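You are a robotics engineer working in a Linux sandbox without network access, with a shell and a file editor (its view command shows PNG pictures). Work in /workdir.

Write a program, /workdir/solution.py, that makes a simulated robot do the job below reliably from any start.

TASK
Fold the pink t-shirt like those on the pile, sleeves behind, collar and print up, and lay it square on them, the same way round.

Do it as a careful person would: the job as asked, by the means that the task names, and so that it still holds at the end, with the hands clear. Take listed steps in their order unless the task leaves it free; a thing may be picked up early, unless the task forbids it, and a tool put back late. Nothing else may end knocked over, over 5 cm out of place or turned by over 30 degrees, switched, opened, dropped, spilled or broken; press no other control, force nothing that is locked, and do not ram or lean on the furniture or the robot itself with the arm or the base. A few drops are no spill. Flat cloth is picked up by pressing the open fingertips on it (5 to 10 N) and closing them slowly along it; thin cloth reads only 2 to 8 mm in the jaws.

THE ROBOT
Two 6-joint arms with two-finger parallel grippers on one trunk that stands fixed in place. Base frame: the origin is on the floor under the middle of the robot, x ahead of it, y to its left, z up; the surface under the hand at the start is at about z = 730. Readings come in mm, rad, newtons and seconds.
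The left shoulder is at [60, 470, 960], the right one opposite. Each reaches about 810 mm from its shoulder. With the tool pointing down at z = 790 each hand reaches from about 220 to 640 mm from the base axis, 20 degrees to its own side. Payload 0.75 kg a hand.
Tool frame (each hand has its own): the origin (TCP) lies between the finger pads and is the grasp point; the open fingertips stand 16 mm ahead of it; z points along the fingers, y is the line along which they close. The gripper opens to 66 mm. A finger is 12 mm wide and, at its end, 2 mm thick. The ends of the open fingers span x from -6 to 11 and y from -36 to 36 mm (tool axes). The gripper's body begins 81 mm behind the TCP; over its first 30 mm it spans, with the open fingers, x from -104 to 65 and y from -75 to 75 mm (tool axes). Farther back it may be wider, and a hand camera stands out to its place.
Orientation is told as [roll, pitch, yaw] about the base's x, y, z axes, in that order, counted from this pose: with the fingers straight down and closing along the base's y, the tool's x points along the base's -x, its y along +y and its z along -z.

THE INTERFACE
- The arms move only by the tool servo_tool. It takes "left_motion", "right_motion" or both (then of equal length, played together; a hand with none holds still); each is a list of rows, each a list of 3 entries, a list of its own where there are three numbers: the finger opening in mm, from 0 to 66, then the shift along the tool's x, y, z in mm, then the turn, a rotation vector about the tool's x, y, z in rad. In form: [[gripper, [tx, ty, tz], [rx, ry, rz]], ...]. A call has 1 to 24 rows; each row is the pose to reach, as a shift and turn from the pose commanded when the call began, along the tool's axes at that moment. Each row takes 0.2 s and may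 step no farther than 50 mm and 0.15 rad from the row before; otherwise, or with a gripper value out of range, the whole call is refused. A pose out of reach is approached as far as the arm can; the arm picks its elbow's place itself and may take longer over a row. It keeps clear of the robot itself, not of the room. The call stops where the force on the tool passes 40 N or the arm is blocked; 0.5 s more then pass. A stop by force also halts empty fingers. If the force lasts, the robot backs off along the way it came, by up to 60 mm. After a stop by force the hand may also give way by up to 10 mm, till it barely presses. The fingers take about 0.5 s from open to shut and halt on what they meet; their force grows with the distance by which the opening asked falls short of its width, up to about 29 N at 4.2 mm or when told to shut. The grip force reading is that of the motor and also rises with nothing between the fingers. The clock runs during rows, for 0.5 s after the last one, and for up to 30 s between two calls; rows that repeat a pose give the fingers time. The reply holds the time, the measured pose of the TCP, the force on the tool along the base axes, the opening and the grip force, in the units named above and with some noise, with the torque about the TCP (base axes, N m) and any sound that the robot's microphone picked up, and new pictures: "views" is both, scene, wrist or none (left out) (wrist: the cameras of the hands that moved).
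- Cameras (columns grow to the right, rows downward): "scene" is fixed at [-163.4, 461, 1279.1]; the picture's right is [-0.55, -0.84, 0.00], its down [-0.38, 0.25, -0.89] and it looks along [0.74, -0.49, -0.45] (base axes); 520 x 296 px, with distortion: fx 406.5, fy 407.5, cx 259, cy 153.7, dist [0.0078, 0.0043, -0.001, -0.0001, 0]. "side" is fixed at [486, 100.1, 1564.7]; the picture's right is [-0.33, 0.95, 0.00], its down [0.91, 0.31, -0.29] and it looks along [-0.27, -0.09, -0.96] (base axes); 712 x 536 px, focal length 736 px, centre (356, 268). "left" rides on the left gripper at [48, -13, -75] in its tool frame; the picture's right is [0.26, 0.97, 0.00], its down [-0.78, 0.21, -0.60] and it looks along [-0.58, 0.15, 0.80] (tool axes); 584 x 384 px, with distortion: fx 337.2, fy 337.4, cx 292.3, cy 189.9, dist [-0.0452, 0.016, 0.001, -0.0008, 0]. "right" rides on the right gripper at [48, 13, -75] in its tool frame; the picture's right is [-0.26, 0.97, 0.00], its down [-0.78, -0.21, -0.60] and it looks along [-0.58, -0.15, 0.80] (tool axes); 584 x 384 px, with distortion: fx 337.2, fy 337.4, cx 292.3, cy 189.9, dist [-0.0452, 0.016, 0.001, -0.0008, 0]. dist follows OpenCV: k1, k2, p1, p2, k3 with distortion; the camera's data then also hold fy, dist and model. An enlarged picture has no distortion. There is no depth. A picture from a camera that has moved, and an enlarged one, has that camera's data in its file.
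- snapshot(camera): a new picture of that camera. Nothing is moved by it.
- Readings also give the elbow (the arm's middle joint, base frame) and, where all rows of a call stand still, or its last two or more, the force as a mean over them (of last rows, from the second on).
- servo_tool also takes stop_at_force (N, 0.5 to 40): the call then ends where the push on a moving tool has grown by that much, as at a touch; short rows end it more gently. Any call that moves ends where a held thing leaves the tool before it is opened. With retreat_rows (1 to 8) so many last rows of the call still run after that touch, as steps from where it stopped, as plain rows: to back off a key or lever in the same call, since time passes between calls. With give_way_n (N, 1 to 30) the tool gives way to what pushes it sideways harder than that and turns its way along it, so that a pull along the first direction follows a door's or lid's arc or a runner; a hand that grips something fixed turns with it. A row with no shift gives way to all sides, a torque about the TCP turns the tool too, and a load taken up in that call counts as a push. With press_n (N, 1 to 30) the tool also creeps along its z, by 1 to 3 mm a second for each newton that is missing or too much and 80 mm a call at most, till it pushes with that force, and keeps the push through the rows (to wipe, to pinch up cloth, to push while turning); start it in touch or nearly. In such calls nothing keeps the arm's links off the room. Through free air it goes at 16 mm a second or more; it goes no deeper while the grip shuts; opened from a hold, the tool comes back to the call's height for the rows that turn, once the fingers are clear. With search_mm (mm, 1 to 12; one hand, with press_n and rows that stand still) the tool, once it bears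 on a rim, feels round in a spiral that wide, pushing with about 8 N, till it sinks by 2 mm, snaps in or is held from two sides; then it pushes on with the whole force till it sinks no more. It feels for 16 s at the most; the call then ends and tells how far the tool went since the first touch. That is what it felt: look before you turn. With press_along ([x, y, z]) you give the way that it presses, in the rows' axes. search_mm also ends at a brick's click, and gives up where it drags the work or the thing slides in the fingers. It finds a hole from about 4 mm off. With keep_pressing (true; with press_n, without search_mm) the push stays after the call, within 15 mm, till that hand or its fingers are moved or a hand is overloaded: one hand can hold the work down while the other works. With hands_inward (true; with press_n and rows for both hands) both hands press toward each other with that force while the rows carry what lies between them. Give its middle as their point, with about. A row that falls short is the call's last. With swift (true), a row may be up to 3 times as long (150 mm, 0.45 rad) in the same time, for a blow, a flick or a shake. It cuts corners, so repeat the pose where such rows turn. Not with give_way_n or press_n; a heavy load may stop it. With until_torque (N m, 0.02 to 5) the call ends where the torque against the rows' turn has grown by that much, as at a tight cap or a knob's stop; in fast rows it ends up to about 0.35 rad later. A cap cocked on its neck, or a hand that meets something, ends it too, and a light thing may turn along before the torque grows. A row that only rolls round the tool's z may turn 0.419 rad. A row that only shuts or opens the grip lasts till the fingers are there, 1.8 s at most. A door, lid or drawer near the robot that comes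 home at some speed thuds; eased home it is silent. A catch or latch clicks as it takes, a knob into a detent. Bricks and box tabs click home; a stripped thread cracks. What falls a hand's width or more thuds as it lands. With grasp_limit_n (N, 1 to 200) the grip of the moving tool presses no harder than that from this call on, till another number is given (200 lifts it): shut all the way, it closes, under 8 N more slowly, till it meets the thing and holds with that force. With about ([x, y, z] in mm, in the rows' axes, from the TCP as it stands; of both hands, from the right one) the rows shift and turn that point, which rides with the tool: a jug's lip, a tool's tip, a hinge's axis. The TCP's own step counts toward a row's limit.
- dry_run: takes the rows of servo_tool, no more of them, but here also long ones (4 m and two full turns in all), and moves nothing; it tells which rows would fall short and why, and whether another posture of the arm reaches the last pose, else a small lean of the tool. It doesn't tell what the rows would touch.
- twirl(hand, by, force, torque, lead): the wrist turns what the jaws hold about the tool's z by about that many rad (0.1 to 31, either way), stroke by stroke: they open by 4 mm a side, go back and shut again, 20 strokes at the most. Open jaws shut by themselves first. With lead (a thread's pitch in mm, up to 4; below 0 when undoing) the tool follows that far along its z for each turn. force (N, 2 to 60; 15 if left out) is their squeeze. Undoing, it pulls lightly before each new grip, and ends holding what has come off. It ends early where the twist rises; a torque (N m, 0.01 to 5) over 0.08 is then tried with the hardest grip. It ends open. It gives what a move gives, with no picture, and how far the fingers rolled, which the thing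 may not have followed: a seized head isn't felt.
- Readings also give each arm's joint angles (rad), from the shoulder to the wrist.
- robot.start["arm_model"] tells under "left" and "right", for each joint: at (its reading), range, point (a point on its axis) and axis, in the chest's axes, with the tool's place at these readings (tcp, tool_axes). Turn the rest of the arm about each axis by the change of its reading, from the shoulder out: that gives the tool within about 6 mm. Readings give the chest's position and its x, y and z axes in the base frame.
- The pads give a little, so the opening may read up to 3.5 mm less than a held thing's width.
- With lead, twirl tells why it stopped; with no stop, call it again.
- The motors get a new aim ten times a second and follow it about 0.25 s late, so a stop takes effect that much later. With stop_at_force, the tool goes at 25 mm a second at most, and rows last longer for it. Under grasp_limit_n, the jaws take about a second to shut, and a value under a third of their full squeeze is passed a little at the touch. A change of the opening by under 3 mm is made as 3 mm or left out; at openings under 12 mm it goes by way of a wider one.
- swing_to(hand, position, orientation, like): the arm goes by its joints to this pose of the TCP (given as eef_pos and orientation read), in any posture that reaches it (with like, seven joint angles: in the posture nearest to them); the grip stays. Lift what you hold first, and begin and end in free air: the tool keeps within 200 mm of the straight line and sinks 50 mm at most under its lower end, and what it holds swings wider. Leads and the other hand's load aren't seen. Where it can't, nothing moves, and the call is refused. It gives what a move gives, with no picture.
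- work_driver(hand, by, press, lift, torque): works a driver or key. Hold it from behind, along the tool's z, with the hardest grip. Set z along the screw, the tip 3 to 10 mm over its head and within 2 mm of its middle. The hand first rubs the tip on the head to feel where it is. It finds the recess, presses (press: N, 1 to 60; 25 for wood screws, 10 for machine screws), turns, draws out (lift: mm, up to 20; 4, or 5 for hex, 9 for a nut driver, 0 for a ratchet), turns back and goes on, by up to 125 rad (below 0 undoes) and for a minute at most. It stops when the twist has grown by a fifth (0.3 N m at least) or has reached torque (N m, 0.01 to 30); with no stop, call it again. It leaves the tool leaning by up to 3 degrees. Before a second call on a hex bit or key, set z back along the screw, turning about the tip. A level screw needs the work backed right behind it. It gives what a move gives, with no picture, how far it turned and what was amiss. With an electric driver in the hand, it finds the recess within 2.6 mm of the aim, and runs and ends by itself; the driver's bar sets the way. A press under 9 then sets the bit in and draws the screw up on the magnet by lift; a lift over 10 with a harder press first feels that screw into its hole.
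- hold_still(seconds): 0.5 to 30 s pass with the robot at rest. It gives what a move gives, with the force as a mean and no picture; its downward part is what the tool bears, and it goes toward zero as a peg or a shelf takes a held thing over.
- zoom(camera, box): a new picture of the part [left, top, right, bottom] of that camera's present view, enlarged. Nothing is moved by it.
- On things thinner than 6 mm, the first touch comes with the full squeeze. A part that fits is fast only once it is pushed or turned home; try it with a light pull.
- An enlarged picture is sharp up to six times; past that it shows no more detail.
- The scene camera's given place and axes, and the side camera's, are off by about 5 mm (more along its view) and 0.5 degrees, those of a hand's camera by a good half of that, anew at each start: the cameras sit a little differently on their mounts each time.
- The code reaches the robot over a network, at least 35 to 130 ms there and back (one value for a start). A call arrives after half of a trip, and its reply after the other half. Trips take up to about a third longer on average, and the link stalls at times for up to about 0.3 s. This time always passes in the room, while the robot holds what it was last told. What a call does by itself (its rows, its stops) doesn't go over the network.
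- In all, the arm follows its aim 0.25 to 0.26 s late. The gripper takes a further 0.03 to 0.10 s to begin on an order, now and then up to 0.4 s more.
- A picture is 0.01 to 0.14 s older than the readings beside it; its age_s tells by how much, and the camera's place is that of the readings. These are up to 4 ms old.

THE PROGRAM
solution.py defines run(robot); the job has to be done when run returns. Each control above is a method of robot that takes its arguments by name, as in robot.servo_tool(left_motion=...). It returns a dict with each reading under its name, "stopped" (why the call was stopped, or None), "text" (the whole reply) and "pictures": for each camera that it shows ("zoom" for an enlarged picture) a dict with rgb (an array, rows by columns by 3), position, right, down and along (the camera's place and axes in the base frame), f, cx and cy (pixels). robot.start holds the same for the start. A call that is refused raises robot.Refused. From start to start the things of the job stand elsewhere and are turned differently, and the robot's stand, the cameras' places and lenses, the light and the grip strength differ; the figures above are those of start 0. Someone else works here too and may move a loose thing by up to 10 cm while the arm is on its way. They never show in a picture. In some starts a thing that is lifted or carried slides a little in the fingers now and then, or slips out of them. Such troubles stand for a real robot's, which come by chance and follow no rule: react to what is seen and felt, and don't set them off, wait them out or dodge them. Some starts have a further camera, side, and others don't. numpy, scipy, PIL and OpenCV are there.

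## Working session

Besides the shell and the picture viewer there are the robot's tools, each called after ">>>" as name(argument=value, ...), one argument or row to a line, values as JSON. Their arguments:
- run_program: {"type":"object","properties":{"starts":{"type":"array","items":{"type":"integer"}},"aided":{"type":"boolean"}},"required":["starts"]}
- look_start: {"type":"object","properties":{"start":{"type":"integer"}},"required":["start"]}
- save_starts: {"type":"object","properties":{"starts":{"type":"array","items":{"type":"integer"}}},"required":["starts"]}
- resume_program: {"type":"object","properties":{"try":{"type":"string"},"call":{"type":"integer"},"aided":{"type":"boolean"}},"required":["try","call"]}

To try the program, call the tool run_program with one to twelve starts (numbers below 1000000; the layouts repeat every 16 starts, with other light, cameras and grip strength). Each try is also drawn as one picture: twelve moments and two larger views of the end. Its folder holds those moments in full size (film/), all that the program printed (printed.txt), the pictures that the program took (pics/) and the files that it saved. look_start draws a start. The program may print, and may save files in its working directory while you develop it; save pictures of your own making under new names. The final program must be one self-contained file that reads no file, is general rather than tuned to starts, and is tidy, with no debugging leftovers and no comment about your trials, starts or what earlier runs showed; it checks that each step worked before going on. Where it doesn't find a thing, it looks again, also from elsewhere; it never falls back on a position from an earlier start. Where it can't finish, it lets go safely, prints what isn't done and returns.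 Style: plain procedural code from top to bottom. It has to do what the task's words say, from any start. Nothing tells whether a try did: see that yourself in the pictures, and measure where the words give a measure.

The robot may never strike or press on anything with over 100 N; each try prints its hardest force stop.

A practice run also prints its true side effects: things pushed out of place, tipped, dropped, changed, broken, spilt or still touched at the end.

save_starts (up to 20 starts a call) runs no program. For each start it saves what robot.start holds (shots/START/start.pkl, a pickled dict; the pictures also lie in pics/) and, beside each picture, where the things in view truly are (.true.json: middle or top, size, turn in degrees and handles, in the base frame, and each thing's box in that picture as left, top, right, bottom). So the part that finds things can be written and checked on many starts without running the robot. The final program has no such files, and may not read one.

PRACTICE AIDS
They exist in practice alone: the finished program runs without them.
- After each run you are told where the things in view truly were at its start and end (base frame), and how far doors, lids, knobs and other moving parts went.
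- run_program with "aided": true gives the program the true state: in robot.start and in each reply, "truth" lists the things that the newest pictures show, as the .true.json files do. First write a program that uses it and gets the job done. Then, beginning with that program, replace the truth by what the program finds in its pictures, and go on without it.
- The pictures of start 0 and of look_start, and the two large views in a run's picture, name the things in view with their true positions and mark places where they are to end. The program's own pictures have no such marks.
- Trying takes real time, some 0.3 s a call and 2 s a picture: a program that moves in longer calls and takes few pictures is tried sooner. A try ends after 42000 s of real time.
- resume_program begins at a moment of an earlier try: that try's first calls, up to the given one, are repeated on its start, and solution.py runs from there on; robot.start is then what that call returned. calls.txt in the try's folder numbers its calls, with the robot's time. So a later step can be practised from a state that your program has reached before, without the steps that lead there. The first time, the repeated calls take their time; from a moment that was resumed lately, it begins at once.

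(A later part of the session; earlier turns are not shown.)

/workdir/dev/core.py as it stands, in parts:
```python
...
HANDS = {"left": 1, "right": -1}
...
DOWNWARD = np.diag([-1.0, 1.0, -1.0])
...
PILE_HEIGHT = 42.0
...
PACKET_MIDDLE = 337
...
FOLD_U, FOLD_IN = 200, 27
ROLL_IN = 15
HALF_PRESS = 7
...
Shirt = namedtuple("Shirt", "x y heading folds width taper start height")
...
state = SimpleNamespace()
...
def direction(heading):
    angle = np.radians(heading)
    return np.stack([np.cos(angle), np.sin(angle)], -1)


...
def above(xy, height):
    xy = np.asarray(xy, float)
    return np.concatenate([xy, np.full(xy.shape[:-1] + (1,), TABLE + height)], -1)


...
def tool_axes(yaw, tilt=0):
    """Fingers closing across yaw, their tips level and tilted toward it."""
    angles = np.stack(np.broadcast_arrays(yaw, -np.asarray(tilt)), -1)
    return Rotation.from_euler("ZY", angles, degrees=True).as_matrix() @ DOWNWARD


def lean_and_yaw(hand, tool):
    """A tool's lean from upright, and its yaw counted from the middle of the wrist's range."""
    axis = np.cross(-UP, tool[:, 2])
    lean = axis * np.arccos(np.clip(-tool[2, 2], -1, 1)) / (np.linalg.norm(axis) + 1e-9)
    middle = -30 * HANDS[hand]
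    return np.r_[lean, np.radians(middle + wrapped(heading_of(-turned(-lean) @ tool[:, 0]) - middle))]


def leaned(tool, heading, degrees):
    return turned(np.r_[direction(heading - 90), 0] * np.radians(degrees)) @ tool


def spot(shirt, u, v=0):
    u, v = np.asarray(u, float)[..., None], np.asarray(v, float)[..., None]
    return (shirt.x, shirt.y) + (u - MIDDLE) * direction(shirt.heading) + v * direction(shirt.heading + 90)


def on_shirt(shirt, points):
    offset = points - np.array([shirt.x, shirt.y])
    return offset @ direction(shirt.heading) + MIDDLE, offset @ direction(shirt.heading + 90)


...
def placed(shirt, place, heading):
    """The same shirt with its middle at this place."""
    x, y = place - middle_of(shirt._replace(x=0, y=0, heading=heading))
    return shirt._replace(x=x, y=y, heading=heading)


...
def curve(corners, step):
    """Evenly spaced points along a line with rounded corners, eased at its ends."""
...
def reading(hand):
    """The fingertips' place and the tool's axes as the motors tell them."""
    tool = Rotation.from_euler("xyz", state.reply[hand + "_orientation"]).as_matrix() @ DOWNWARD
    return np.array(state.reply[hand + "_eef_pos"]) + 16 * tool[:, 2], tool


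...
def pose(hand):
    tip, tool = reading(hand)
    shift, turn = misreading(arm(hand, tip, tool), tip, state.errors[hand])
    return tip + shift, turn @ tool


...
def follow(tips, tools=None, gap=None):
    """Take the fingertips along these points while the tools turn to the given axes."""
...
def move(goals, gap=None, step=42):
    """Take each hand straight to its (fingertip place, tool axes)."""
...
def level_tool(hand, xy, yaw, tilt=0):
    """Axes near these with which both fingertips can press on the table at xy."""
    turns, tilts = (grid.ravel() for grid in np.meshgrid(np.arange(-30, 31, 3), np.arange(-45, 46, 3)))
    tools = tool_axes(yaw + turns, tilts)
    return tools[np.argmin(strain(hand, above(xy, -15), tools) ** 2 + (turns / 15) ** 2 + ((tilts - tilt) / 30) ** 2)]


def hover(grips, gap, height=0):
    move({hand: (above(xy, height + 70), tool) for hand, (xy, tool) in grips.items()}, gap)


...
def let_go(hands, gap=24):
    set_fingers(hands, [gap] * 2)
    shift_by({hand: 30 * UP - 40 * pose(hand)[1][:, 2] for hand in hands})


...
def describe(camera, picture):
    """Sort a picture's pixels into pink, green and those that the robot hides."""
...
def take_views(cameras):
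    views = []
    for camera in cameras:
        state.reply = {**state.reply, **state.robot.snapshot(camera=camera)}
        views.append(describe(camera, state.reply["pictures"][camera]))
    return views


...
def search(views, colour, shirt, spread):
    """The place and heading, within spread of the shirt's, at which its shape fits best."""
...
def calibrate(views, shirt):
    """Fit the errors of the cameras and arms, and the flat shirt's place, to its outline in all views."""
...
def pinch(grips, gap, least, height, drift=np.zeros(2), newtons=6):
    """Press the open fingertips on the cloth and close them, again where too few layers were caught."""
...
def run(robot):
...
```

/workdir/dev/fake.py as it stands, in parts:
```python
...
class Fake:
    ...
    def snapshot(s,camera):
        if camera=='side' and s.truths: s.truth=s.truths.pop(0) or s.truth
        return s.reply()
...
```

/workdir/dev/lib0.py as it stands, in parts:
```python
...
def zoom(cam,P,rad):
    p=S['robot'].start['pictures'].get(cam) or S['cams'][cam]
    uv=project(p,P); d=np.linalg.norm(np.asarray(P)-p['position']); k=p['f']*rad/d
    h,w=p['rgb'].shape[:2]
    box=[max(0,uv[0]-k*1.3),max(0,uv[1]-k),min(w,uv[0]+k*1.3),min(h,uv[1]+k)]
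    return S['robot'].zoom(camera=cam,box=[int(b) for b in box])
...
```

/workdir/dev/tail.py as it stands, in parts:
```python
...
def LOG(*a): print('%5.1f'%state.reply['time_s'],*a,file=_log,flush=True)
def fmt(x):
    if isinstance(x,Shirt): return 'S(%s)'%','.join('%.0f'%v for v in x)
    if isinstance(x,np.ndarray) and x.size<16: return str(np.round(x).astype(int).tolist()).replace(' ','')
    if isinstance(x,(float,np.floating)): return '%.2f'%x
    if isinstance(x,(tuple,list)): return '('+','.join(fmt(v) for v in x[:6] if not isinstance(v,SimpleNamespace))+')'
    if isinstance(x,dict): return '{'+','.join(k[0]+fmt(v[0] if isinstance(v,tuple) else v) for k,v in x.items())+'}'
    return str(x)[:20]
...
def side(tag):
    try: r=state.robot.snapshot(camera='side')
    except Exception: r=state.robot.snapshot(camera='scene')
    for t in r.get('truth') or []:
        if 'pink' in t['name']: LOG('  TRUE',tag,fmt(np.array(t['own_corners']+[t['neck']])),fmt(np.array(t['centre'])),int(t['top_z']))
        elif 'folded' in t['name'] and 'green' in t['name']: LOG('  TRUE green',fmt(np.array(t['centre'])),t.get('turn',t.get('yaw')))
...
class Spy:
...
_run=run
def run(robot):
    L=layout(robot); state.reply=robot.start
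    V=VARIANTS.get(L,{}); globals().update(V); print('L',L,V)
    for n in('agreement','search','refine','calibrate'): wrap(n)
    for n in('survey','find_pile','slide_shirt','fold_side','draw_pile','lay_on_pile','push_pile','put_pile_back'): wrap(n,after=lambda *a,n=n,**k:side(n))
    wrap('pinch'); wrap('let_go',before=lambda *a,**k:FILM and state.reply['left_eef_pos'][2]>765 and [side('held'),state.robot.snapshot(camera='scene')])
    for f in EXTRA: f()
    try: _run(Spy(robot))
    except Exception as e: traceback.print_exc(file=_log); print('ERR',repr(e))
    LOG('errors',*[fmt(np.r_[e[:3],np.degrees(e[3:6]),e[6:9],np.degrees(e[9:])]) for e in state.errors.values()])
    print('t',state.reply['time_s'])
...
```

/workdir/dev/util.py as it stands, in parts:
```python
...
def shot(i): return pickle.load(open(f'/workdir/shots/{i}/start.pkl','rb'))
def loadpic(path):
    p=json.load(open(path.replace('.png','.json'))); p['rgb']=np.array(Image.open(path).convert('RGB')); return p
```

>>> run_program(
  starts=[0,1,2,3,4,5,6,7,8,9,12,14],
  aided=true,
)

```text
start 0: the program ran to its end; ended at 217 s after 177 calls; force stops 0; side effects: none; picture: runs/014_start0/film.png
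truly, at the start (base frame, mm): stencilled pink t-shirt middle [451.0, 90.0, 732.0], its own corners (two of the hem, then the upper outer ends) [[248.0, 291.0, 732.0], [196.0, -38.0, 732.0], [525.0, -177.0, 733.0], [604.0, 321.0, 733.0]], the middle of its top edge [651.0, 58.0, 732.0], 100% lying open
truly, at the end (base frame, mm): stencilled pink t-shirt middle [383.0, -349.0, 782.0], its own corners (two of the hem, then the upper outer ends) [[444.0, -294.0, 778.0], [457.0, -434.0, 769.0], [432.0, -357.0, 777.0], [440.0, -324.0, 772.0]], the middle of its top edge [505.0, -355.0, 775.0], 33% lying open; folded green t-shirt middle [401.0, -340.0, 761.0], turned -89.0 degrees; folded yellow t-shirt middle [411.0, -336.0, 740.0], turned -91.0 degrees
L 0 {'PAT': True}
ERR Trouble("the pile isn't back in its place")
t 217.2

start 1: the program ran to its end; ended at 194 s after 155 calls; force stops 0; side effects: none; picture: runs/014_start1/film.png
truly, at the start (base frame, mm): stencilled pink t-shirt middle [463.0, 142.0, 732.0], its own corners (two of the hem, then the upper outer ends) [[226.0, 301.0, 732.0], [237.0, -32.0, 732.0], [586.0, -106.0, 733.0], [569.0, 398.0, 733.0]], the middle of its top edge [666.0, 149.0, 732.0], 100% lying open; folded green t-shirt middle [475.0, -314.0, 761.0], turned -61.0 degrees
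truly, at the end (base frame, mm): stencilled pink t-shirt middle [474.0, -326.0, 783.0], its own corners (two of the hem, then the upper outer ends) [[489.0, -218.0, 775.0], [559.0, -339.0, 775.0], [513.0, -289.0, 784.0], [527.0, -302.0, 772.0]], the middle of its top edge [603.0, -293.0, 765.0], 34% lying open; folded green t-shirt middle [476.0, -315.0, 761.0], turned -62.0 degrees; folded yellow t-shirt middle [475.0, -313.0, 740.0], turned -63.0 degrees
L 1 {'ROLL_IN': 0, 'PAT': True}
t 193.8

start 2: the program ran to its end; ended at 56 s after 54 calls; force stops 0; side effects: shirt is still touched; picture: runs/014_start2/film.png
truly, at the start (base frame, mm): stencilled pink t-shirt middle [446.0, -35.0, 732.0], its own corners (two of the hem, then the upper outer ends) [[213.0, 130.0, 732.0], [216.0, -203.0, 732.0], [563.0, -286.0, 733.0], [559.0, 218.0, 733.0]], the middle of its top edge [649.0, -33.0, 732.0], 100% lying open; folded green t-shirt middle [422.0, -545.0, 761.0], turned -60.0 degrees; folded yellow t-shirt middle [428.0, -540.0, 740.0], turned -62.0 degrees
truly, at the end (base frame, mm): stencilled pink t-shirt middle [402.0, 62.0, 733.0], its own corners (two of the hem, then the upper outer ends) [[221.0, -146.0, 732.0], [533.0, -186.0, 732.0], [657.0, 151.0, 732.0], [201.0, 220.0, 732.0]], the middle of its top edge [415.0, 259.0, 732.0], 98% lying open; folded yellow t-shirt middle [428.0, -540.0, 740.0], turned -62.0 degrees; folded green t-shirt middle [422.0, -545.0, 761.0], turned -60.0 degrees
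L 2 {'SIDE_LIFT': 150, 'SIDE_REACH': 125, 'PAT': True}
ERR Trouble("the cloth couldn't be pinched up")
t 56.2

start 3: the program ran to its end; ended at 205 s after 173 calls; force stops 0; side effects: shirt pile was pushed out of place; picture: runs/014_start3/film.png
truly, at the start (base frame, mm): stencilled pink t-shirt middle [424.0, 12.0, 732.0], its own corners (two of the hem, then the upper outer ends) [[192.0, 177.0, 732.0], [193.0, -156.0, 732.0], [540.0, -240.0, 733.0], [537.0, 265.0, 733.0]], the middle of its top edge [627.0, 13.0, 732.0], 100% lying open; folded green t-shirt middle [439.0, -446.0, 761.0], turned -109.0 degrees; folded yellow t-shirt middle [449.0, -443.0, 740.0], turned -112.0 degrees
truly, at the end (base frame, mm): stencilled pink t-shirt middle [365.0, -437.0, 785.0], its own corners (two of the hem, then the upper outer ends) [[406.0, -409.0, 773.0], [434.0, -479.0, 777.0], [437.0, -418.0, 783.0], [409.0, -439.0, 772.0]], the middle of its top edge [482.0, -470.0, 774.0], 31% lying open; folded green t-shirt middle [382.0, -440.0, 761.0], turned -98.0 degrees; folded yellow t-shirt middle [392.0, -444.0, 740.0], turned -100.0 degrees
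L 3 {'SIDE_LIFT': 170, 'SIDE_REACH': 155, 'PAT': True}
ERR Trouble("the pile isn't back in its place")
t 205.1

start 4: the program ran to its end; ended at 180 s after 150 calls; force stops 0; side effects: none; picture: runs/014_start4/film.png
truly, at the start (base frame, mm): stencilled pink t-shirt middle [428.0, 103.0, 732.0], its own corners (two of the hem, then the upper outer ends) [[196.0, 269.0, 732.0], [197.0, -64.0, 732.0], [544.0, -149.0, 733.0], [542.0, 356.0, 733.0]], the middle of its top edge [631.0, 104.0, 732.0], 100% lying open; folded green t-shirt middle [378.0, -385.0, 761.0], turned -91.0 degrees
truly, at the end (base frame, mm): stencilled pink t-shirt middle [351.0, -390.0, 784.0], its own corners (two of the hem, then the upper outer ends) [[431.0, -339.0, 776.0], [405.0, -495.0, 754.0], [410.0, -356.0, 790.0], [422.0, -412.0, 773.0]], the middle of its top edge [462.0, -423.0, 773.0], 29% lying open; folded green t-shirt middle [374.0, -389.0, 761.0], turned -93.0 degrees; folded yellow t-shirt middle [385.0, -388.0, 740.0], turned -95.0 degrees
L 4 {'SHOULDER_LINE': 68, 'PAT': True}
t 180.0

start 5: the program ran to its end; ended at 199 s after 159 calls; force stops 0; side effects: none; picture: runs/014_start5/film.png
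truly, at the start (base frame, mm): stencilled pink t-shirt middle [497.0, -88.0, 732.0], its own corners (two of the hem, then the upper outer ends) [[298.0, 116.0, 732.0], [240.0, -212.0, 732.0], [567.0, -356.0, 733.0], [653.0, 141.0, 733.0]], the middle of its top edge [697.0, -123.0, 732.0], 100% lying open; folded green t-shirt middle [502.0, -547.0, 761.0], turned -69.0 degrees; folded yellow t-shirt middle [511.0, -538.0, 740.0], turned -72.0 degrees
truly, at the end (base frame, mm): stencilled pink t-shirt middle [486.0, -560.0, 787.0], its own corners (two of the hem, then the upper outer ends) [[522.0, -507.0, 773.0], [557.0, -582.0, 776.0], [536.0, -537.0, 777.0], [521.0, -556.0, 773.0]], the middle of its top edge [597.0, -526.0, 775.0], 31% lying open; folded green t-shirt middle [493.0, -552.0, 761.0], turned -69.0 degrees; folded yellow t-shirt middle [499.0, -544.0, 740.0], turned -72.0 degrees
L 5 {}
t 199.1

start 6: the program ran to its end; ended at 174 s after 149 calls; force stops 0; side effects: none; picture: runs/014_start6/film.png
truly, at the start (base frame, mm): stencilled pink t-shirt middle [465.0, 115.0, 732.0], its own corners (two of the hem, then the upper outer ends) [[226.0, 271.0, 732.0], [242.0, -62.0, 732.0], [592.0, -131.0, 733.0], [568.0, 373.0, 733.0]], the middle of its top edge [668.0, 125.0, 732.0], 100% lying open
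truly, at the end (base frame, mm): stencilled pink t-shirt middle [366.0, -388.0, 782.0], its own corners (two of the hem, then the upper outer ends) [[446.0, -347.0, 778.0], [431.0, -431.0, 775.0], [425.0, -394.0, 776.0], [435.0, -379.0, 773.0]], the middle of its top edge [477.0, -443.0, 773.0], 33% lying open; folded green t-shirt middle [389.0, -390.0, 761.0], turned -103.0 degrees; folded yellow t-shirt middle [399.0, -391.0, 740.0], turned -105.0 degrees
L 6 {'SHOULDER_LINE': 81, 'PAT': True}
t 173.8

start 7: the program ran to its end; ended at 199 s after 169 calls; force stops 0; side effects: none; picture: runs/014_start7/film.png
truly, at the start (base frame, mm): stencilled pink t-shirt middle [463.0, 129.0, 732.0], its own corners (two of the hem, then the upper outer ends) [[204.0, 248.0, 732.0], [268.0, -79.0, 732.0], [624.0, -96.0, 732.0], [527.0, 399.0, 733.0]], the middle of its top edge [662.0, 169.0, 732.0], 100% lying open; folded green t-shirt middle [440.0, -347.0, 761.0], turned -86.0 degrees; folded yellow t-shirt middle [452.0, -340.0, 740.0], turned -89.0 degrees
truly, at the end (base frame, mm): stencilled pink t-shirt middle [379.0, -358.0, 785.0], its own corners (two of the hem, then the upper outer ends) [[422.0, -324.0, 773.0], [462.0, -415.0, 781.0], [443.0, -331.0, 782.0], [411.0, -364.0, 779.0]], the middle of its top edge [501.0, -362.0, 773.0], 31% lying open; folded green t-shirt middle [399.0, -355.0, 761.0], turned -88.0 degrees; folded yellow t-shirt middle [410.0, -351.0, 740.0], turned -90.0 degrees
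L 7 {'ROLL_IN': 28, 'PAT': True}
ERR Trouble("the pile isn't back in its place")
t 198.5

start 8: the program ran to its end; ended at 193 s after 163 calls; force stops 0; side effects: none; picture: runs/014_start8/film.png
truly, at the start (base frame, mm): stencilled pink t-shirt middle [417.0, -122.0, 732.0], its own corners (two of the hem, then the upper outer ends) [[180.0, 37.0, 732.0], [191.0, -295.0, 732.0], [540.0, -370.0, 733.0], [522.0, 134.0, 732.0]], the middle of its top edge [620.0, -115.0, 732.0], 100% lying open; folded green t-shirt middle [430.0, -580.0, 761.0], turned -84.0 degrees; folded yellow t-shirt middle [442.0, -571.0, 740.0], turned -87.0 degrees
truly, at the end (base frame, mm): stencilled pink t-shirt middle [420.0, -596.0, 786.0], its own corners (two of the hem, then the upper outer ends) [[480.0, -514.0, 773.0], [490.0, -644.0, 773.0], [474.0, -572.0, 780.0], [487.0, -575.0, 774.0]], the middle of its top edge [539.0, -595.0, 775.0], 31% lying open; folded green t-shirt middle [430.0, -584.0, 761.0], turned -74.0 degrees; folded yellow t-shirt middle [432.0, -573.0, 740.0], turned -78.0 degrees
L 8 {}
t 192.3

start 9: the program ran to its end; ended at 192 s after 163 calls; force stops 0; side effects: shirt pile was pushed out of place; picture: runs/014_start9/film.png
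truly, at the start (base frame, mm): stencilled pink t-shirt middle [440.0, 121.0, 732.0], its own corners (two of the hem, then the upper outer ends) [[242.0, 326.0, 732.0], [183.0, -2.0, 732.0], [508.0, -148.0, 733.0], [598.0, 349.0, 733.0]], the middle of its top edge [640.0, 85.0, 732.0], 100% lying open
truly, at the end (base frame, mm): stencilled pink t-shirt middle [369.0, -408.0, 785.0], its own corners (two of the hem, then the upper outer ends) [[453.0, -373.0, 773.0], [424.0, -502.0, 776.0], [432.0, -412.0, 778.0], [423.0, -414.0, 773.0]], the middle of its top edge [483.0, -464.0, 773.0], 32% lying open; folded green t-shirt middle [389.0, -415.0, 761.0], turned -106.0 degrees; folded yellow t-shirt middle [399.0, -414.0, 740.0], turned -108.0 degrees
L 9 {'HALF_PRESS': 9}
ERR Trouble("the pile isn't back in its place")
t 191.7

start 12: the program ran to its end; ended at 210 s after 164 calls; force stops 0; side effects: shirt pile was pushed out of place; picture: runs/014_start12/film.png
truly, at the start (base frame, mm): stencilled pink t-shirt middle [481.0, 138.0, 732.0], its own corners (two of the hem, then the upper outer ends) [[270.0, 330.0, 732.0], [232.0, -1.0, 732.0], [567.0, -125.0, 733.0], [623.0, 376.0, 733.0]], the middle of its top edge [683.0, 116.0, 732.0], 100% lying open; folded green t-shirt middle [540.0, -391.0, 761.0], turned -115.0 degrees
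truly, at the end (base frame, mm): stencilled pink t-shirt middle [340.0, -393.0, 789.0], its own corners (two of the hem, then the upper outer ends) [[430.0, -371.0, 773.0], [374.0, -457.0, 773.0], [410.0, -400.0, 782.0], [388.0, -436.0, 773.0]], the middle of its top edge [452.0, -440.0, 773.0], 29% lying open; folded green t-shirt middle [354.0, -394.0, 761.0], turned -105.0 degrees; folded yellow t-shirt middle [364.0, -394.0, 740.0], turned -108.0 degrees
L 12 {'HEM_LINE': 76, 'SHOULDER_LINE': 70}
ERR Trouble("the pile isn't back in its place")
t 210.3

start 14: the program ran to its end; ended at 155 s after 133 calls; force stops 0; side effects: none; picture: runs/014_start14/film.png
truly, at the start (base frame, mm): stencilled pink t-shirt middle [449.0, -34.0, 732.0], its own corners (two of the hem, then the upper outer ends) [[225.0, 142.0, 732.0], [211.0, -191.0, 732.0], [553.0, -291.0, 733.0], [574.0, 213.0, 733.0]], the middle of its top edge [652.0, -43.0, 732.0], 100% lying open; folded green t-shirt middle [383.0, -454.0, 761.0], turned -99.0 degrees; folded yellow t-shirt middle [393.0, -457.0, 740.0], turned -101.0 degrees
truly, at the end (base frame, mm): stencilled pink t-shirt middle [351.0, -455.0, 785.0], its own corners (two of the hem, then the upper outer ends) [[429.0, -429.0, 778.0], [414.0, -536.0, 777.0], [410.0, -441.0, 789.0], [413.0, -482.0, 773.0]], the middle of its top edge [442.0, -489.0, 773.0], 29% lying open; folded green t-shirt middle [364.0, -453.0, 761.0], turned -100.0 degrees; folded yellow t-shirt middle [374.0, -456.0, 740.0], turned -103.0 degrees
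L 14 {'FOLD_IN': 35}
t 154.9
```

```bash
cd /workdir/dev; rm -f a.png b.png; sed -i 's/782 if onp/792 if onp/' st.py; python st.py 014 fold_side:1 6 260; mv a.png b.png; python st.py 014 packet 6 260; for s in 0 1 3 4 5 6 7 8 9 12 14; do echo $s $(grep "TRUE packet\|TRUE pat" ../runs/014_start$s/log.txt | awk '{print $NF}') "|" $(grep "^ *[0-9.]* fold_side\|^ *[0-9.]* lay_on" ../runs/014_start$s/log.txt | sed 's/.*-> //') "|" $(grep -B1 " pinch (" ../runs/014_start$s/log.txt | grep -o "w[0-9.]*/" | tr -d 'w/'); done
```

```text
0 809 808 808 | S(377,94,87,1,83,-6,-50,10) S(377,87,87,2,95,-6,-50,10) S(261,-176,2,2,89,44,226,64) | 3.6 4.0 3.0 3.3 5.0 6.3
1 809 808 803 | S(384,111,89,1,78,2,-50,10) S(388,111,91,2,90,-1,-50,10) S(273,-171,-1,2,87,33,215,64) | 3.5 4.0 4.2 5.0 6.5 6.2
3 812 809 807 | S(384,55,86,1,74,-1,-50,10) S(388,50,86,2,87,-3,-50,10) S(258,-156,-4,2,92,14,230,64) | 3.5 2.9 3.2 3.2 5.2 5.5
4 820 814 812 | S(377,47,86,1,75,-0,-50,10) S(386,42,87,2,81,-8,-50,10) S(258,-163,-4,2,75,43,225,64) | 3.6 3.0 3.8 3.5 6.2 6.0
5 811 | S(382,51,85,1,76,-11,-50,10) S(387,47,85,2,89,-5,-50,10) S(252,-157,-1,2,96,13,224,64) | 3.1 2.8 3.1 3.1 5.3 5.6
6 810 805 804 | S(383,50,87,1,87,-5,-50,10) S(387,46,86,2,94,-2,-50,10) S(260,-168,0,2,93,36,224,64) | 3.0 3.8 3.0 3.4 4.6 5.7
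7 816 812 809 | S(380,64,86,1,76,2,-50,10) S(390,59,87,2,87,1,-50,10) S(265,-174,2,2,90,23,226,64) | 3.2 3.5 3.5 3.2 5.8 6.5
8 821 | S(386,52,87,1,80,-3,-50,10) S(391,50,87,2,92,-4,-50,10) S(258,-148,-6,2,87,35,223,64) | 3.5 3.0 3.0 3.0 5.3 5.8
9 812 | S(383,47,88,1,82,-0,-50,10) S(394,42,88,2,91,-1,-50,10) S(262,-158,-2,2,91,38,218,64) | 3.3 3.4 3.1 3.6 6.3 6.1
12 825 | S(385,49,85,1,70,-2,-50,10) S(395,46,85,2,78,-3,-50,10) S(260,-155,-5,2,72,47,221,64) | 3.6 2.9 3.2 3.6 4.0 4.3
14 808 | S(387,47,84,1,76,-3,-50,10) S(394,40,84,2,88,-5,-50,10) S(260,-167,-1,2,85,24,228,64) | 3.2 2.9 3.0 3.2 5.7 5.6
```

View /workdir/dev/a.png

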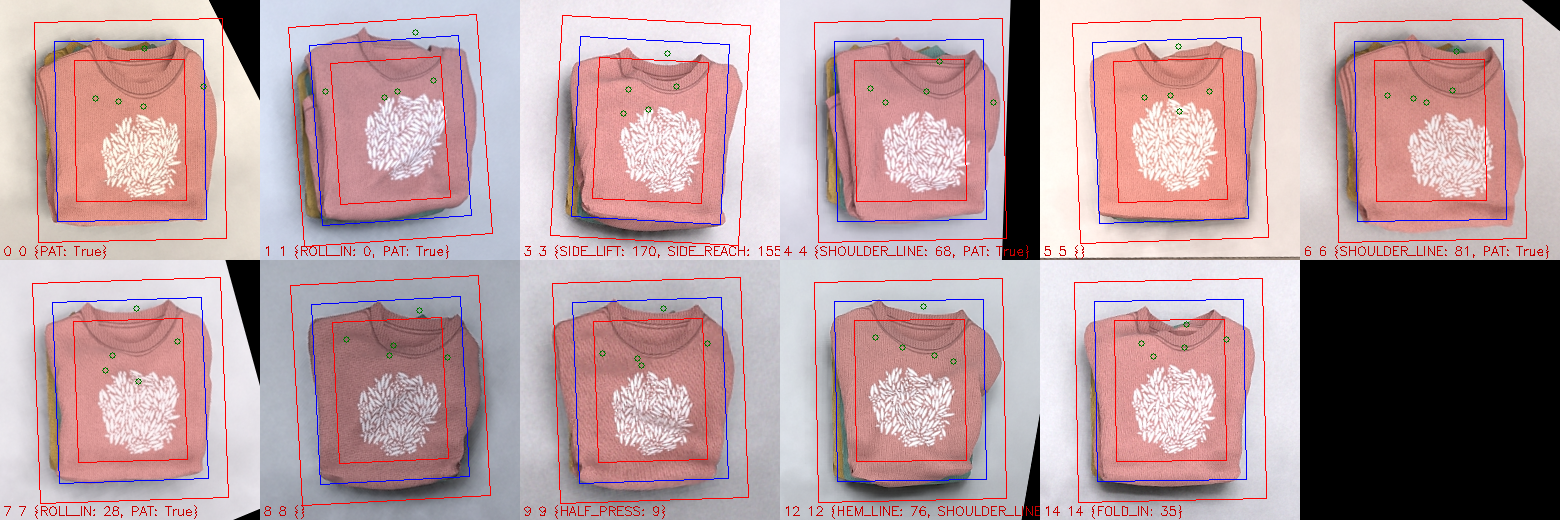

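View /workdir/dev/b.png

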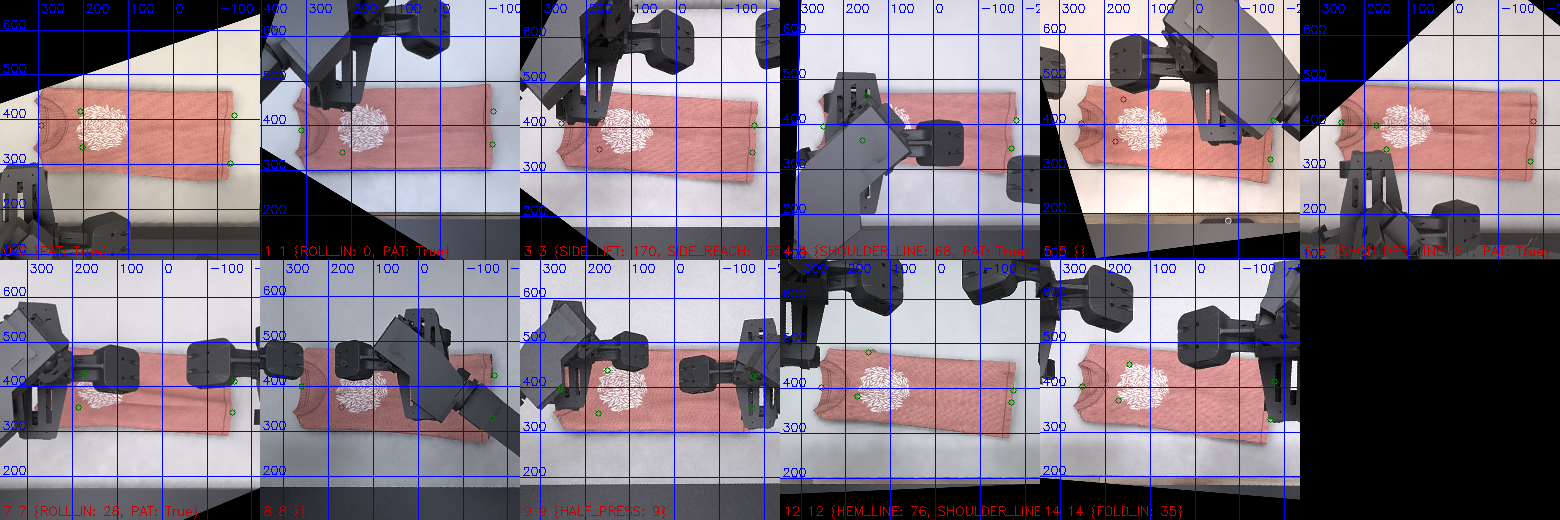

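```bash
cd /workdir/dev; cat > geo.py <<'EOF'
import re,glob,json,sys,numpy as np
from core import *
# v of: hem L, hem R, sleeve R, sleeve L, neck relative to fitted middle; fitted width
for d in sorted(glob.glob(f'../runs/{sys.argv[1]}_*'),key=lambda d:int(d.split('start')[1])):
    L=open(d+'/log.txt').read().split('\n'); out=[]
    for i,l in enumerate(L):
        m=re.match(r' *[\d.]+ (fold_side|slide_shirt|lay_on_pile) .*-> S\(([^)]*)\)',l)
        if not m: continue
        S=Shirt(*map(float,m[2].split(',')))
        if not S.folds: continue
        w=L[i+1].split(); C=np.array(json.loads(w[3]),float)
        if m[1]=='lay_on_pile':
            if 'green' not in L[i+2]: continue
            g=L[i+2].split(); S=placed(S,np.array(json.loads(g[3])[:2],float),float(g[4])+90)
        u,v=on_shirt(S,C[:,:2]); out.append('w%3.0f/%2.0f h%3.0f,%4.0f s%3.0f,%3.0f n%3.0f z%d'%(S.width,S.taper,v[0],v[1],v[3],v[2],v[4],int(w[5])-730))
    print(d.split('start')[1].ljust(3),' | '.join(out))
EOF
python geo.py 014; sed -n '/TRUE slide_shirt/,$p' ../runs/014_start2/log.txt | grep "  \. " | sed -n 1,16p | cut -c1-120
```

```text
0   w 83/-6 h 70,-167 s-33,-256 n -2 z29 | w 95/-6 h 63, -45 s-36, 45 n -1 z28 | w 94/-1 h 45, -40 s-43, 37 n-11 z26 | w 89/44 h 44, -94 s 14,-18 n-20 z79
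1   w 78/ 2 h 22,-174 s-35,-257 n-13 z27 | w 90/-1 h 33, -42 s-52, 44 n -6 z27 | w 88/ 4 h 15, -37 s-55, 38 n-11 z28 | w 87/33 h 79, -58 s-12,  5 n-41 z79
2   
3   w 74/-1 h 24,-173 s-24,-264 n-19 z23 | w 87/-3 h 28, -33 s-22, 44 n -7 z29 | w 88/-2 h 16, -31 s-20, 45 n -6 z28 | w 92/14 h 35, -30 s  4, 31 n-16 z82
4   w 75/-0 h 29,-172 s-50,-258 n-13 z27 | w 81/-8 h 28, -37 s-72, 27 n -1 z30 | w 79/-1 h 13, -31 s-78, 19 n -9 z28 | w 75/43 h 50,-106 s-21, 31 n-39 z90
5   w 76/-11 h 48,-171 s-54,-258 n-19 z27 | w 89/-5 h 45, -42 s-60, 36 n  2 z30 | w 92/-5 h 42, -45 s-60, 37 n -1 z27 | w 96/13 h 32, -51 s-13, -2 n-14 z81
6   w 87/-5 h 55,-174 s 43,-259 n-11 z26 | w 94/-2 h 53, -38 s 48, -4 n -5 z32 | w 92/ 8 h 38, -18 s 45, -7 n-12 z32 | w 93/36 h 54, -29 s 21,  4 n-35 z80
7   w 76/ 2 h 22,-171 s-39,-259 n-13 z27 | w 87/ 1 h 34, -34 s-36, 43 n -7 z32 | w 90/-0 h 38, -35 s-32, 44 n -7 z28 | w 90/23 h 31, -62 s-10, 21 n-11 z86
8   w 80/-3 h 53,-170 s-53,-258 n-15 z26 | w 92/-4 h 51, -46 s-55, 44 n  1 z28 | w 90/ 1 h 37, -33 s-51, 48 n  5 z27 | w 87/35 h 53, -74 s -7, -1 n-42 z91
9   w 82/-0 h 26,-175 s-47,-258 n -7 z20 | w 91/-1 h 32, -41 s-41, 54 n  3 z22 | w 91/ 1 h 33, -31 s-37, 57 n  6 z22 | w 91/38 h 59, -74 s 10, 15 n-21 z82
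12  w 70/-2 h 24,-171 s-58,-257 n-17 z24 | w 78/-3 h  6, -21 s-77, 23 n  9 z29 | w 78/-1 h -0,  -9 s-76, 20 n  8 z25 | w 72/47 h 43, -56 s-32,  9 n-18 z95
14  w 76/-3 h 40,-169 s-39,-254 n -9 z26 | w 88/-5 h 42, -42 s-46, 36 n 12 z32 | w 89/-6 h 39, -40 s-45, 37 n 12 z30 | w 85/24 h 36, -72 s-19, 20 n-21 z78
 30.9     . 8  l[326,218,807]w43.7/0F[0,-1,2] r[284,-148,812]w44.0/0F[0,1,2]
 32.3     . 3  l[322,221,756]w43.7/0F[0,-1,1] r[279,-154,754]w44.0/0F[0,0,2]
 33.3     . 2  l[318,224,738]w43.7/0F[0,0,2] r[278,-153,741]w44.0/0F[0,1,2]
 34.5     . 3 P l[318,225,733]w43.5/0F[-3,3,11] r[278,-153,736]w44.0/0F[-2,-2,9]
 37.1     . 10 P l[335,223,733]w3.5/31F[-6,2,7] r[293,-152,737]w2.2/31F[-4,-3,7]
 38.4     . 4 P l[336,223,733]w3.5/31F[-4,2,8] r[283,-153,736]w44.3/0F[4,3,5]
 39.6     . 3 P l[336,223,733]w3.5/30F[-5,1,8] r[283,-151,736]w44.2/0F[2,-1,11]
 42.2     . 10 P l[337,223,733]w3.5/31F[-4,2,7] r[293,-152,736]w1.3/31F[-4,-2,9]
 43.6     . 4 P l[337,222,733]w3.5/32F[-4,2,6] r[283,-153,736]w44.5/0F[5,3,5]
 44.7     . 3 P l[337,222,733]w3.5/31F[-3,2,6] r[283,-152,736]w44.2/0F[1,-1,14]
 47.3     . 10 P l[337,222,733]w3.5/31F[-4,1,7] r[293,-152,736]w0.8/31F[-5,-2,12]
 48.7     . 4 P l[337,223,733]w3.5/31F[-4,1,8] r[282,-154,736]w44.3/1F[4,1,5]
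 49.9     . 3 P l[338,223,733]w3.5/31F[-3,2,6] r[283,-153,736]w44.0/0F[1,-1,12]
 52.5     . 10 P l[338,223,733]w3.5/31F[-3,1,7] r[293,-153,736]w1.0/31F[-5,-2,12]
 54.5     . 4 P l[338,223,733]w3.5/31F[-3,1,7] r[280,-155,736]w42.4/1F[3,3,4]
 56.2     . 3 P l[338,223,733]w3.5/31F[-2,0,7] r[281,-153,736]w41.9/0F[0,-2,13]
```

```bash
cd /workdir/dev; for s in 0 1 3 4 5 6 7 8 9 12 14; do echo -n "$s: "; awk '/ pinch \(/{n++} n==3' ../runs/014_start$s/log.txt | grep "  \. " | sed 's/w[0-9.]*\/[0-9]*F\[[^]]*\]//g' | awk '{printf "%s %s %s | ",$3,$4,$5} NR==3{exit}'; echo; done; grep -B6 -A3 "pinch (" ../runs/014_start0/log.txt | tail -10 | cut -c1-140; grep "TRUE slide_shirt\|slide_shirt (" ../runs/014_start2/log.txt | cut -c1-150; ls ../runs/014_start0/pics | grep png | sed -n 38,60p | tr '\n' ' '
```

```text
0: 20 l[514,-94,1066] r[513,-237,1061] | 16 l[284,-100,789] r[291,-237,795] | 2 l[284,-100,787] r[289,-238,793] | 
1: 20 l[511,-91,1066] r[513,-224,1060] | 16 l[279,-104,789] r[287,-229,798] | 2 l[280,-104,789] r[286,-230,797] | 
3: 20 l[511,-107,1058] r[505,-232,1060] | 16 l[292,-98,800] r[280,-221,795] | 2 l[292,-95,796] r[280,-221,794] | 
4: 20 l[515,-102,1059] r[512,-224,1059] | 16 l[292,-105,795] r[290,-220,800] | 2 l[290,-105,793] r[289,-220,799] | 
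5: 20 l[500,-85,1056] r[495,-216,1061] | 16 l[270,-88,794] r[269,-225,793] | 2 l[270,-89,793] r[269,-225,792] | 
6: 20 l[516,-93,1063] r[514,-235,1063] | 16 l[288,-103,795] r[285,-232,796] | 2 l[287,-102,792] r[285,-233,796] | 
7: 20 l[509,-96,1058] r[511,-230,1068] | 16 l[288,-105,796] r[292,-231,795] | 2 l[287,-105,795] r[290,-231,793] | 
8: 20 l[507,-75,1062] r[511,-213,1061] | 16 l[280,-89,793] r[284,-216,797] | 2 l[279,-89,792] r[283,-217,795] | 
9: 20 l[509,-91,1057] r[510,-230,1062] | 16 l[283,-96,791] r[282,-223,796] | 2 l[283,-95,791] r[281,-224,795] | 
12: 20 l[509,-100,1067] r[509,-221,1059] | 16 l[282,-103,794] r[280,-217,796] | 2 l[281,-102,793] r[280,-217,796] | 
14: 20 l[511,-100,1067] r[509,-219,1060] | 16 l[281,-106,790] r[281,-218,796] | 2 l[281,-106,789] r[281,-218,795] | 
118.3     . 3 P l[399,138,740]w49.8/0F[-1,2,10] r[417,8,742]w6.6/25F[-3,-3,10]
121.5     . 11 P l[403,139,740]w4.3/29F[0,1,11] r[417,8,742]w6.6/26F[-2,-3,10]
123.8     . 4 P l[400,139,740]w49.5/0F[1,-2,6] r[417,8,742]w6.6/25F[-2,-2,11]
125.0     . 3 P l[401,138,739]w49.5/0F[-1,3,14] r[417,8,742]w6.6/26F[-2,-3,10]
129.8     . 11 P l[403,139,740]w5.0/28F[0,-1,12] r[417,8,742]w6.6/26F[-2,-2,10]
130.9     . 3  l[395,145,753]w5.0/28F[4,-3,-5] r[411,2,752]w6.3/26F[5,6,-4]
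130.9 pinch ({l[398,139],r[409,4]},50,4.40,10) -> None
135.6     . 20  l[514,-94,1066]w4.6/29F[1,-1,2] r[513,-237,1061]w6.3/25F[6,2,1]
139.6     . 16  l[284,-100,789]w4.6/28F[-2,6,2] r[291,-237,795]w6.3/25F[1,1,3]
139.6   TRUE held [[414,-126,778],[431,-265,772],[406,-188,777],[412,-156,772],[478,-189,774]] [356,-181,784] 810
 28.1 slide_shirt (S(439,-39,1,0,89,0,-50,2),[400,40],90) -> S(400,41,85,0,89,0,-50,2)
 28.1   TRUE slide_shirt [[211,-143,732],[541,-178,732],[662,144,732],[160,184,732],[418,254,732]] [400,60,732] 743
077_right.png 078_scene.png 079_side.png 081_left.png 082_right.png 083_scene.png 092_left.png 093_right.png 094_scene.png 095_side.png 097_right.png 098_scene.png 107_right.png 108_side.png 111_left.png 112_right.png 113_scene.png 132_side.png 133_scene.png 138_left.png 139_right.png 140_scene.png 141_side.png 
```

```bash
cd /workdir/dev; cat > rs.py <<'EOF'
# rs.py RUN_start -> python literals of the calibration and last estimates, for resumed experiments
import sys,glob,re,json,numpy as np,core
from core import *
from util import loadpic,shot
def literals(run):
    d='/workdir/runs/'+run; L=open(d+'/log.txt').read().split('\n')
    e=[l for l in L if 'ERRORS ' in l]
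    if e: errors=e[0].split('ERRORS ')[1]
    else:
        s0=shot(int(run.split('start')[1])); state.errors={"left": np.zeros(15), "right": np.zeros(15), "scene": np.zeros(6)}; V=[]
        for f in [f for f in sorted(glob.glob(d+'/pics/*.png')) if '/000_' not in f][3:10]:
            c=f[:-4].split('_')[-1]; p=loadpic(f)
            if c in HANDS:
                ax=lambda p:np.array([p['right'],p['down'],p['along']]).T; q=s0['pictures'][c]; state.reply=s0; t0,R0=reading(c)
                R=Rotation.from_matrix(ax(p)@ax(q).T@R0).as_matrix(); t=np.array(p['position'])-R@R0.T@(np.array(q['position'])-t0)
                state.reply={c+'_eef_pos':t-16*R[:,2],c+'_orientation':Rotation.from_matrix(R@DOWNWARD).as_euler('xyz')}
            V.append(describe(c,p))
        S=Shirt(*map(int,re.search(r'survey \(\) -> S\(([^)]*)',' '.join(L))[1].split(','))); print('#',calibrate(V,S)[:3],S[:3],file=sys.stderr)
        errors=str({k:np.round(v,5).tolist() for k,v in state.errors.items()})
    g=lambda n,k=-1:'Shirt(%s)'%re.findall(r'\d '+n+r' \([^\n]*-> S\(([^)]*)\)','\n'.join(L))[k]
    return f"ERR={errors}\nFLAT0={g('survey')}\nSTRIP={g('slide_shirt')}\nPILE={g('draw_pile')}\nHOME={g('find_pile')}\n"
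if __name__=='__main__': print(literals(sys.argv[1]))
EOF
python rs.py 014_start0 > st0.py; cat st0.py; grep "errors" ../runs/014_start0/log.txt; sed -n '98,112p' ../runs/014_start0/calls.txt | tr '\n' ';'; grep "TRUE draw_pile" ../runs/014_start0/log.txt | cut -c1-30
python - <<'EOF'
s=open('tail.py').read()
s=s.replace("    LOG('errors',","    LOG('ERRORS',{k:np.round(v,5).tolist() for k,v in state.errors.items()}); LOG('errors',")
s=s.replace("    try: _run(Spy(robot))","    try: (resumed if 'resumed' in globals() else _run)(Spy(robot))")
s+='''def restore(robot):
    state.robot,state.reply=robot,robot.start; state.errors={k:np.array(v) for k,v in ERR.items()}; state.wall=spot(FLAT0,449)[0]+35
    state.gap={h:(robot.start[h+'_grip_width'] if robot.start[h+'_grip_width']>12 else 0) for h in HANDS}
def clear(tag):
    move({'left':(np.array([330,330,1020.]),tool_axes(-60)),'right':(np.array([300,-470,1020.]),tool_axes(30))}); side(tag)
def zoom_at(p,r=190,cam='scene'):
    q=state.robot.start0[cam] if hasattr(state.robot,'start0') else state.robot.snapshot(camera=cam)['pictures'][cam]
    d=np.array(p)-q['position']; z=d@q['along']; u,v=q['f']*(d@q['right'])/z+q['cx'],q['f']*(d@q['down'])/z+q['cy']; k=r*q['f']/z; H,W=np.shape(q['rgb'])[:2]
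    try: state.robot.zoom(camera=cam,box=[int(max(u-k,0)),int(max(v-k,0)),int(min(u+k,W-1)),int(min(v+k,H-1))])
    except Exception as e: LOG('zoom',e)
'''
open('tail.py','w').write(s)
EOF
cat > x1.py <<'EOF'
def peek():
    c=(pose('left')[0]+pose('right')[0])/2; zoom_at(c-[0,0,min(120,c[2]-790)]); take_views(HANDS); side('peek')
    LOG('lean',[fmt(np.degrees(lean_and_yaw(h,pose(h)[1]))) for h in HANDS])
def resumed(robot):
    restore(robot); shirt,pile=STRIP,PILE; gap=50; apart=shirt.width-FOLD_IN
    places={hand: spot(shirt, FOLD_U, s * apart) for hand, s in HANDS.items()}
    grips={hand: (xy, level_tool(hand, xy, shirt.heading - HANDS[hand] * 90, 30)) for hand, xy in places.items()}
    hover(grips,gap); pinch(grips,gap,4.4,10,newtons=HALF_PRESS)
    def carry(corners, step, lean):
        points = curve([(*xy, z, heading) for xy, z, heading in corners], step); heading = points[-1, 3]
        follow({hand: np.array([above(p[:2] + s * (apart + 2) * direction(p[3] + 90), p[2]) for p in points]) for hand, s in HANDS.items()},
               {hand: leaned(tool_axes(heading - s * 90, 30 + ROLL_IN), heading, lean) for hand, s in HANDS.items()}); peek()
    op=lambda a,h:(spot(pile, PACKET_MIDDLE + a), PILE_HEIGHT + h, pile.heading)
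    b=spot(shirt,FOLD_U); h=shirt.heading
    carry([(b,20,h),(b,160,h)],30,5); carry([(b,160,h),(b,320,h)],30,10); carry([(b,320,h),op(135,285)],30,15)
    carry([op(135,285),op(50,190)],24,20); carry([op(50,190),op(-75,50),op(-100,18)],24,30); let_go(HANDS); clear('packet')
EOF
cat core.py tail.py st0.py x1.py > ../solution.py
```

```text
ERR={'left': [-0.23878, 0.69555, -0.11169, -0.00256, -0.00013, -0.00056, 1.68846, -3.03731, -1.08564, -0.00868, -0.0012, -0.00854, 0.06414, 0.00033, -0.01831], 'right': [1.9969, -2.16119, 1.32421, -0.00419, -0.00451, -0.00284, -0.33657, -0.92374, -1.14173, -0.0022, -0.00662, -0.00865, 0.03396, -0.02867, -0.01008], 'scene': [-1.09362, 3.19604, -0.43559, -0.0023, -0.00463, -0.00618]}
FLAT0=Shirt(447,94,-9,0,89,0,-50,2)
STRIP=Shirt(428,74,5,2,94,-1,-50,10)
PILE=Shirt(269,-168,0,2,89,0,225,34)
HOME=Shirt(333,-311,-10,2,89,0,225,34)

217.2 errors [0,1,0,0,0,0,2,-3,-1,-1,0,0,4,0,-1] [2,-2,1,0,0,0,-1,-1,-1,0,0,0,2,-2,-1] [-1,3,0,0,0,0]
98 105.5 s servo_tool;99 105.5 s snapshot;100 105.6 s snapshot;101 105.7 s snapshot;102 106.9 s servo_tool;103 107.8 s servo_tool;104 109.0 s servo_tool;105 110.2 s servo_tool;106 115.0 s servo_tool;107 117.1 s servo_tool;108 118.3 s servo_tool;109 121.5 s servo_tool;110 123.8 s servo_tool;111 125.0 s servo_tool;112 129.8 s servo_tool;102.6   TRUE draw_pile [[199,9# (np.float64(446.936840665869), np.float64(94.5526067348247), np.float64(-8.84494815588028)) (447, 94, -9)
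```

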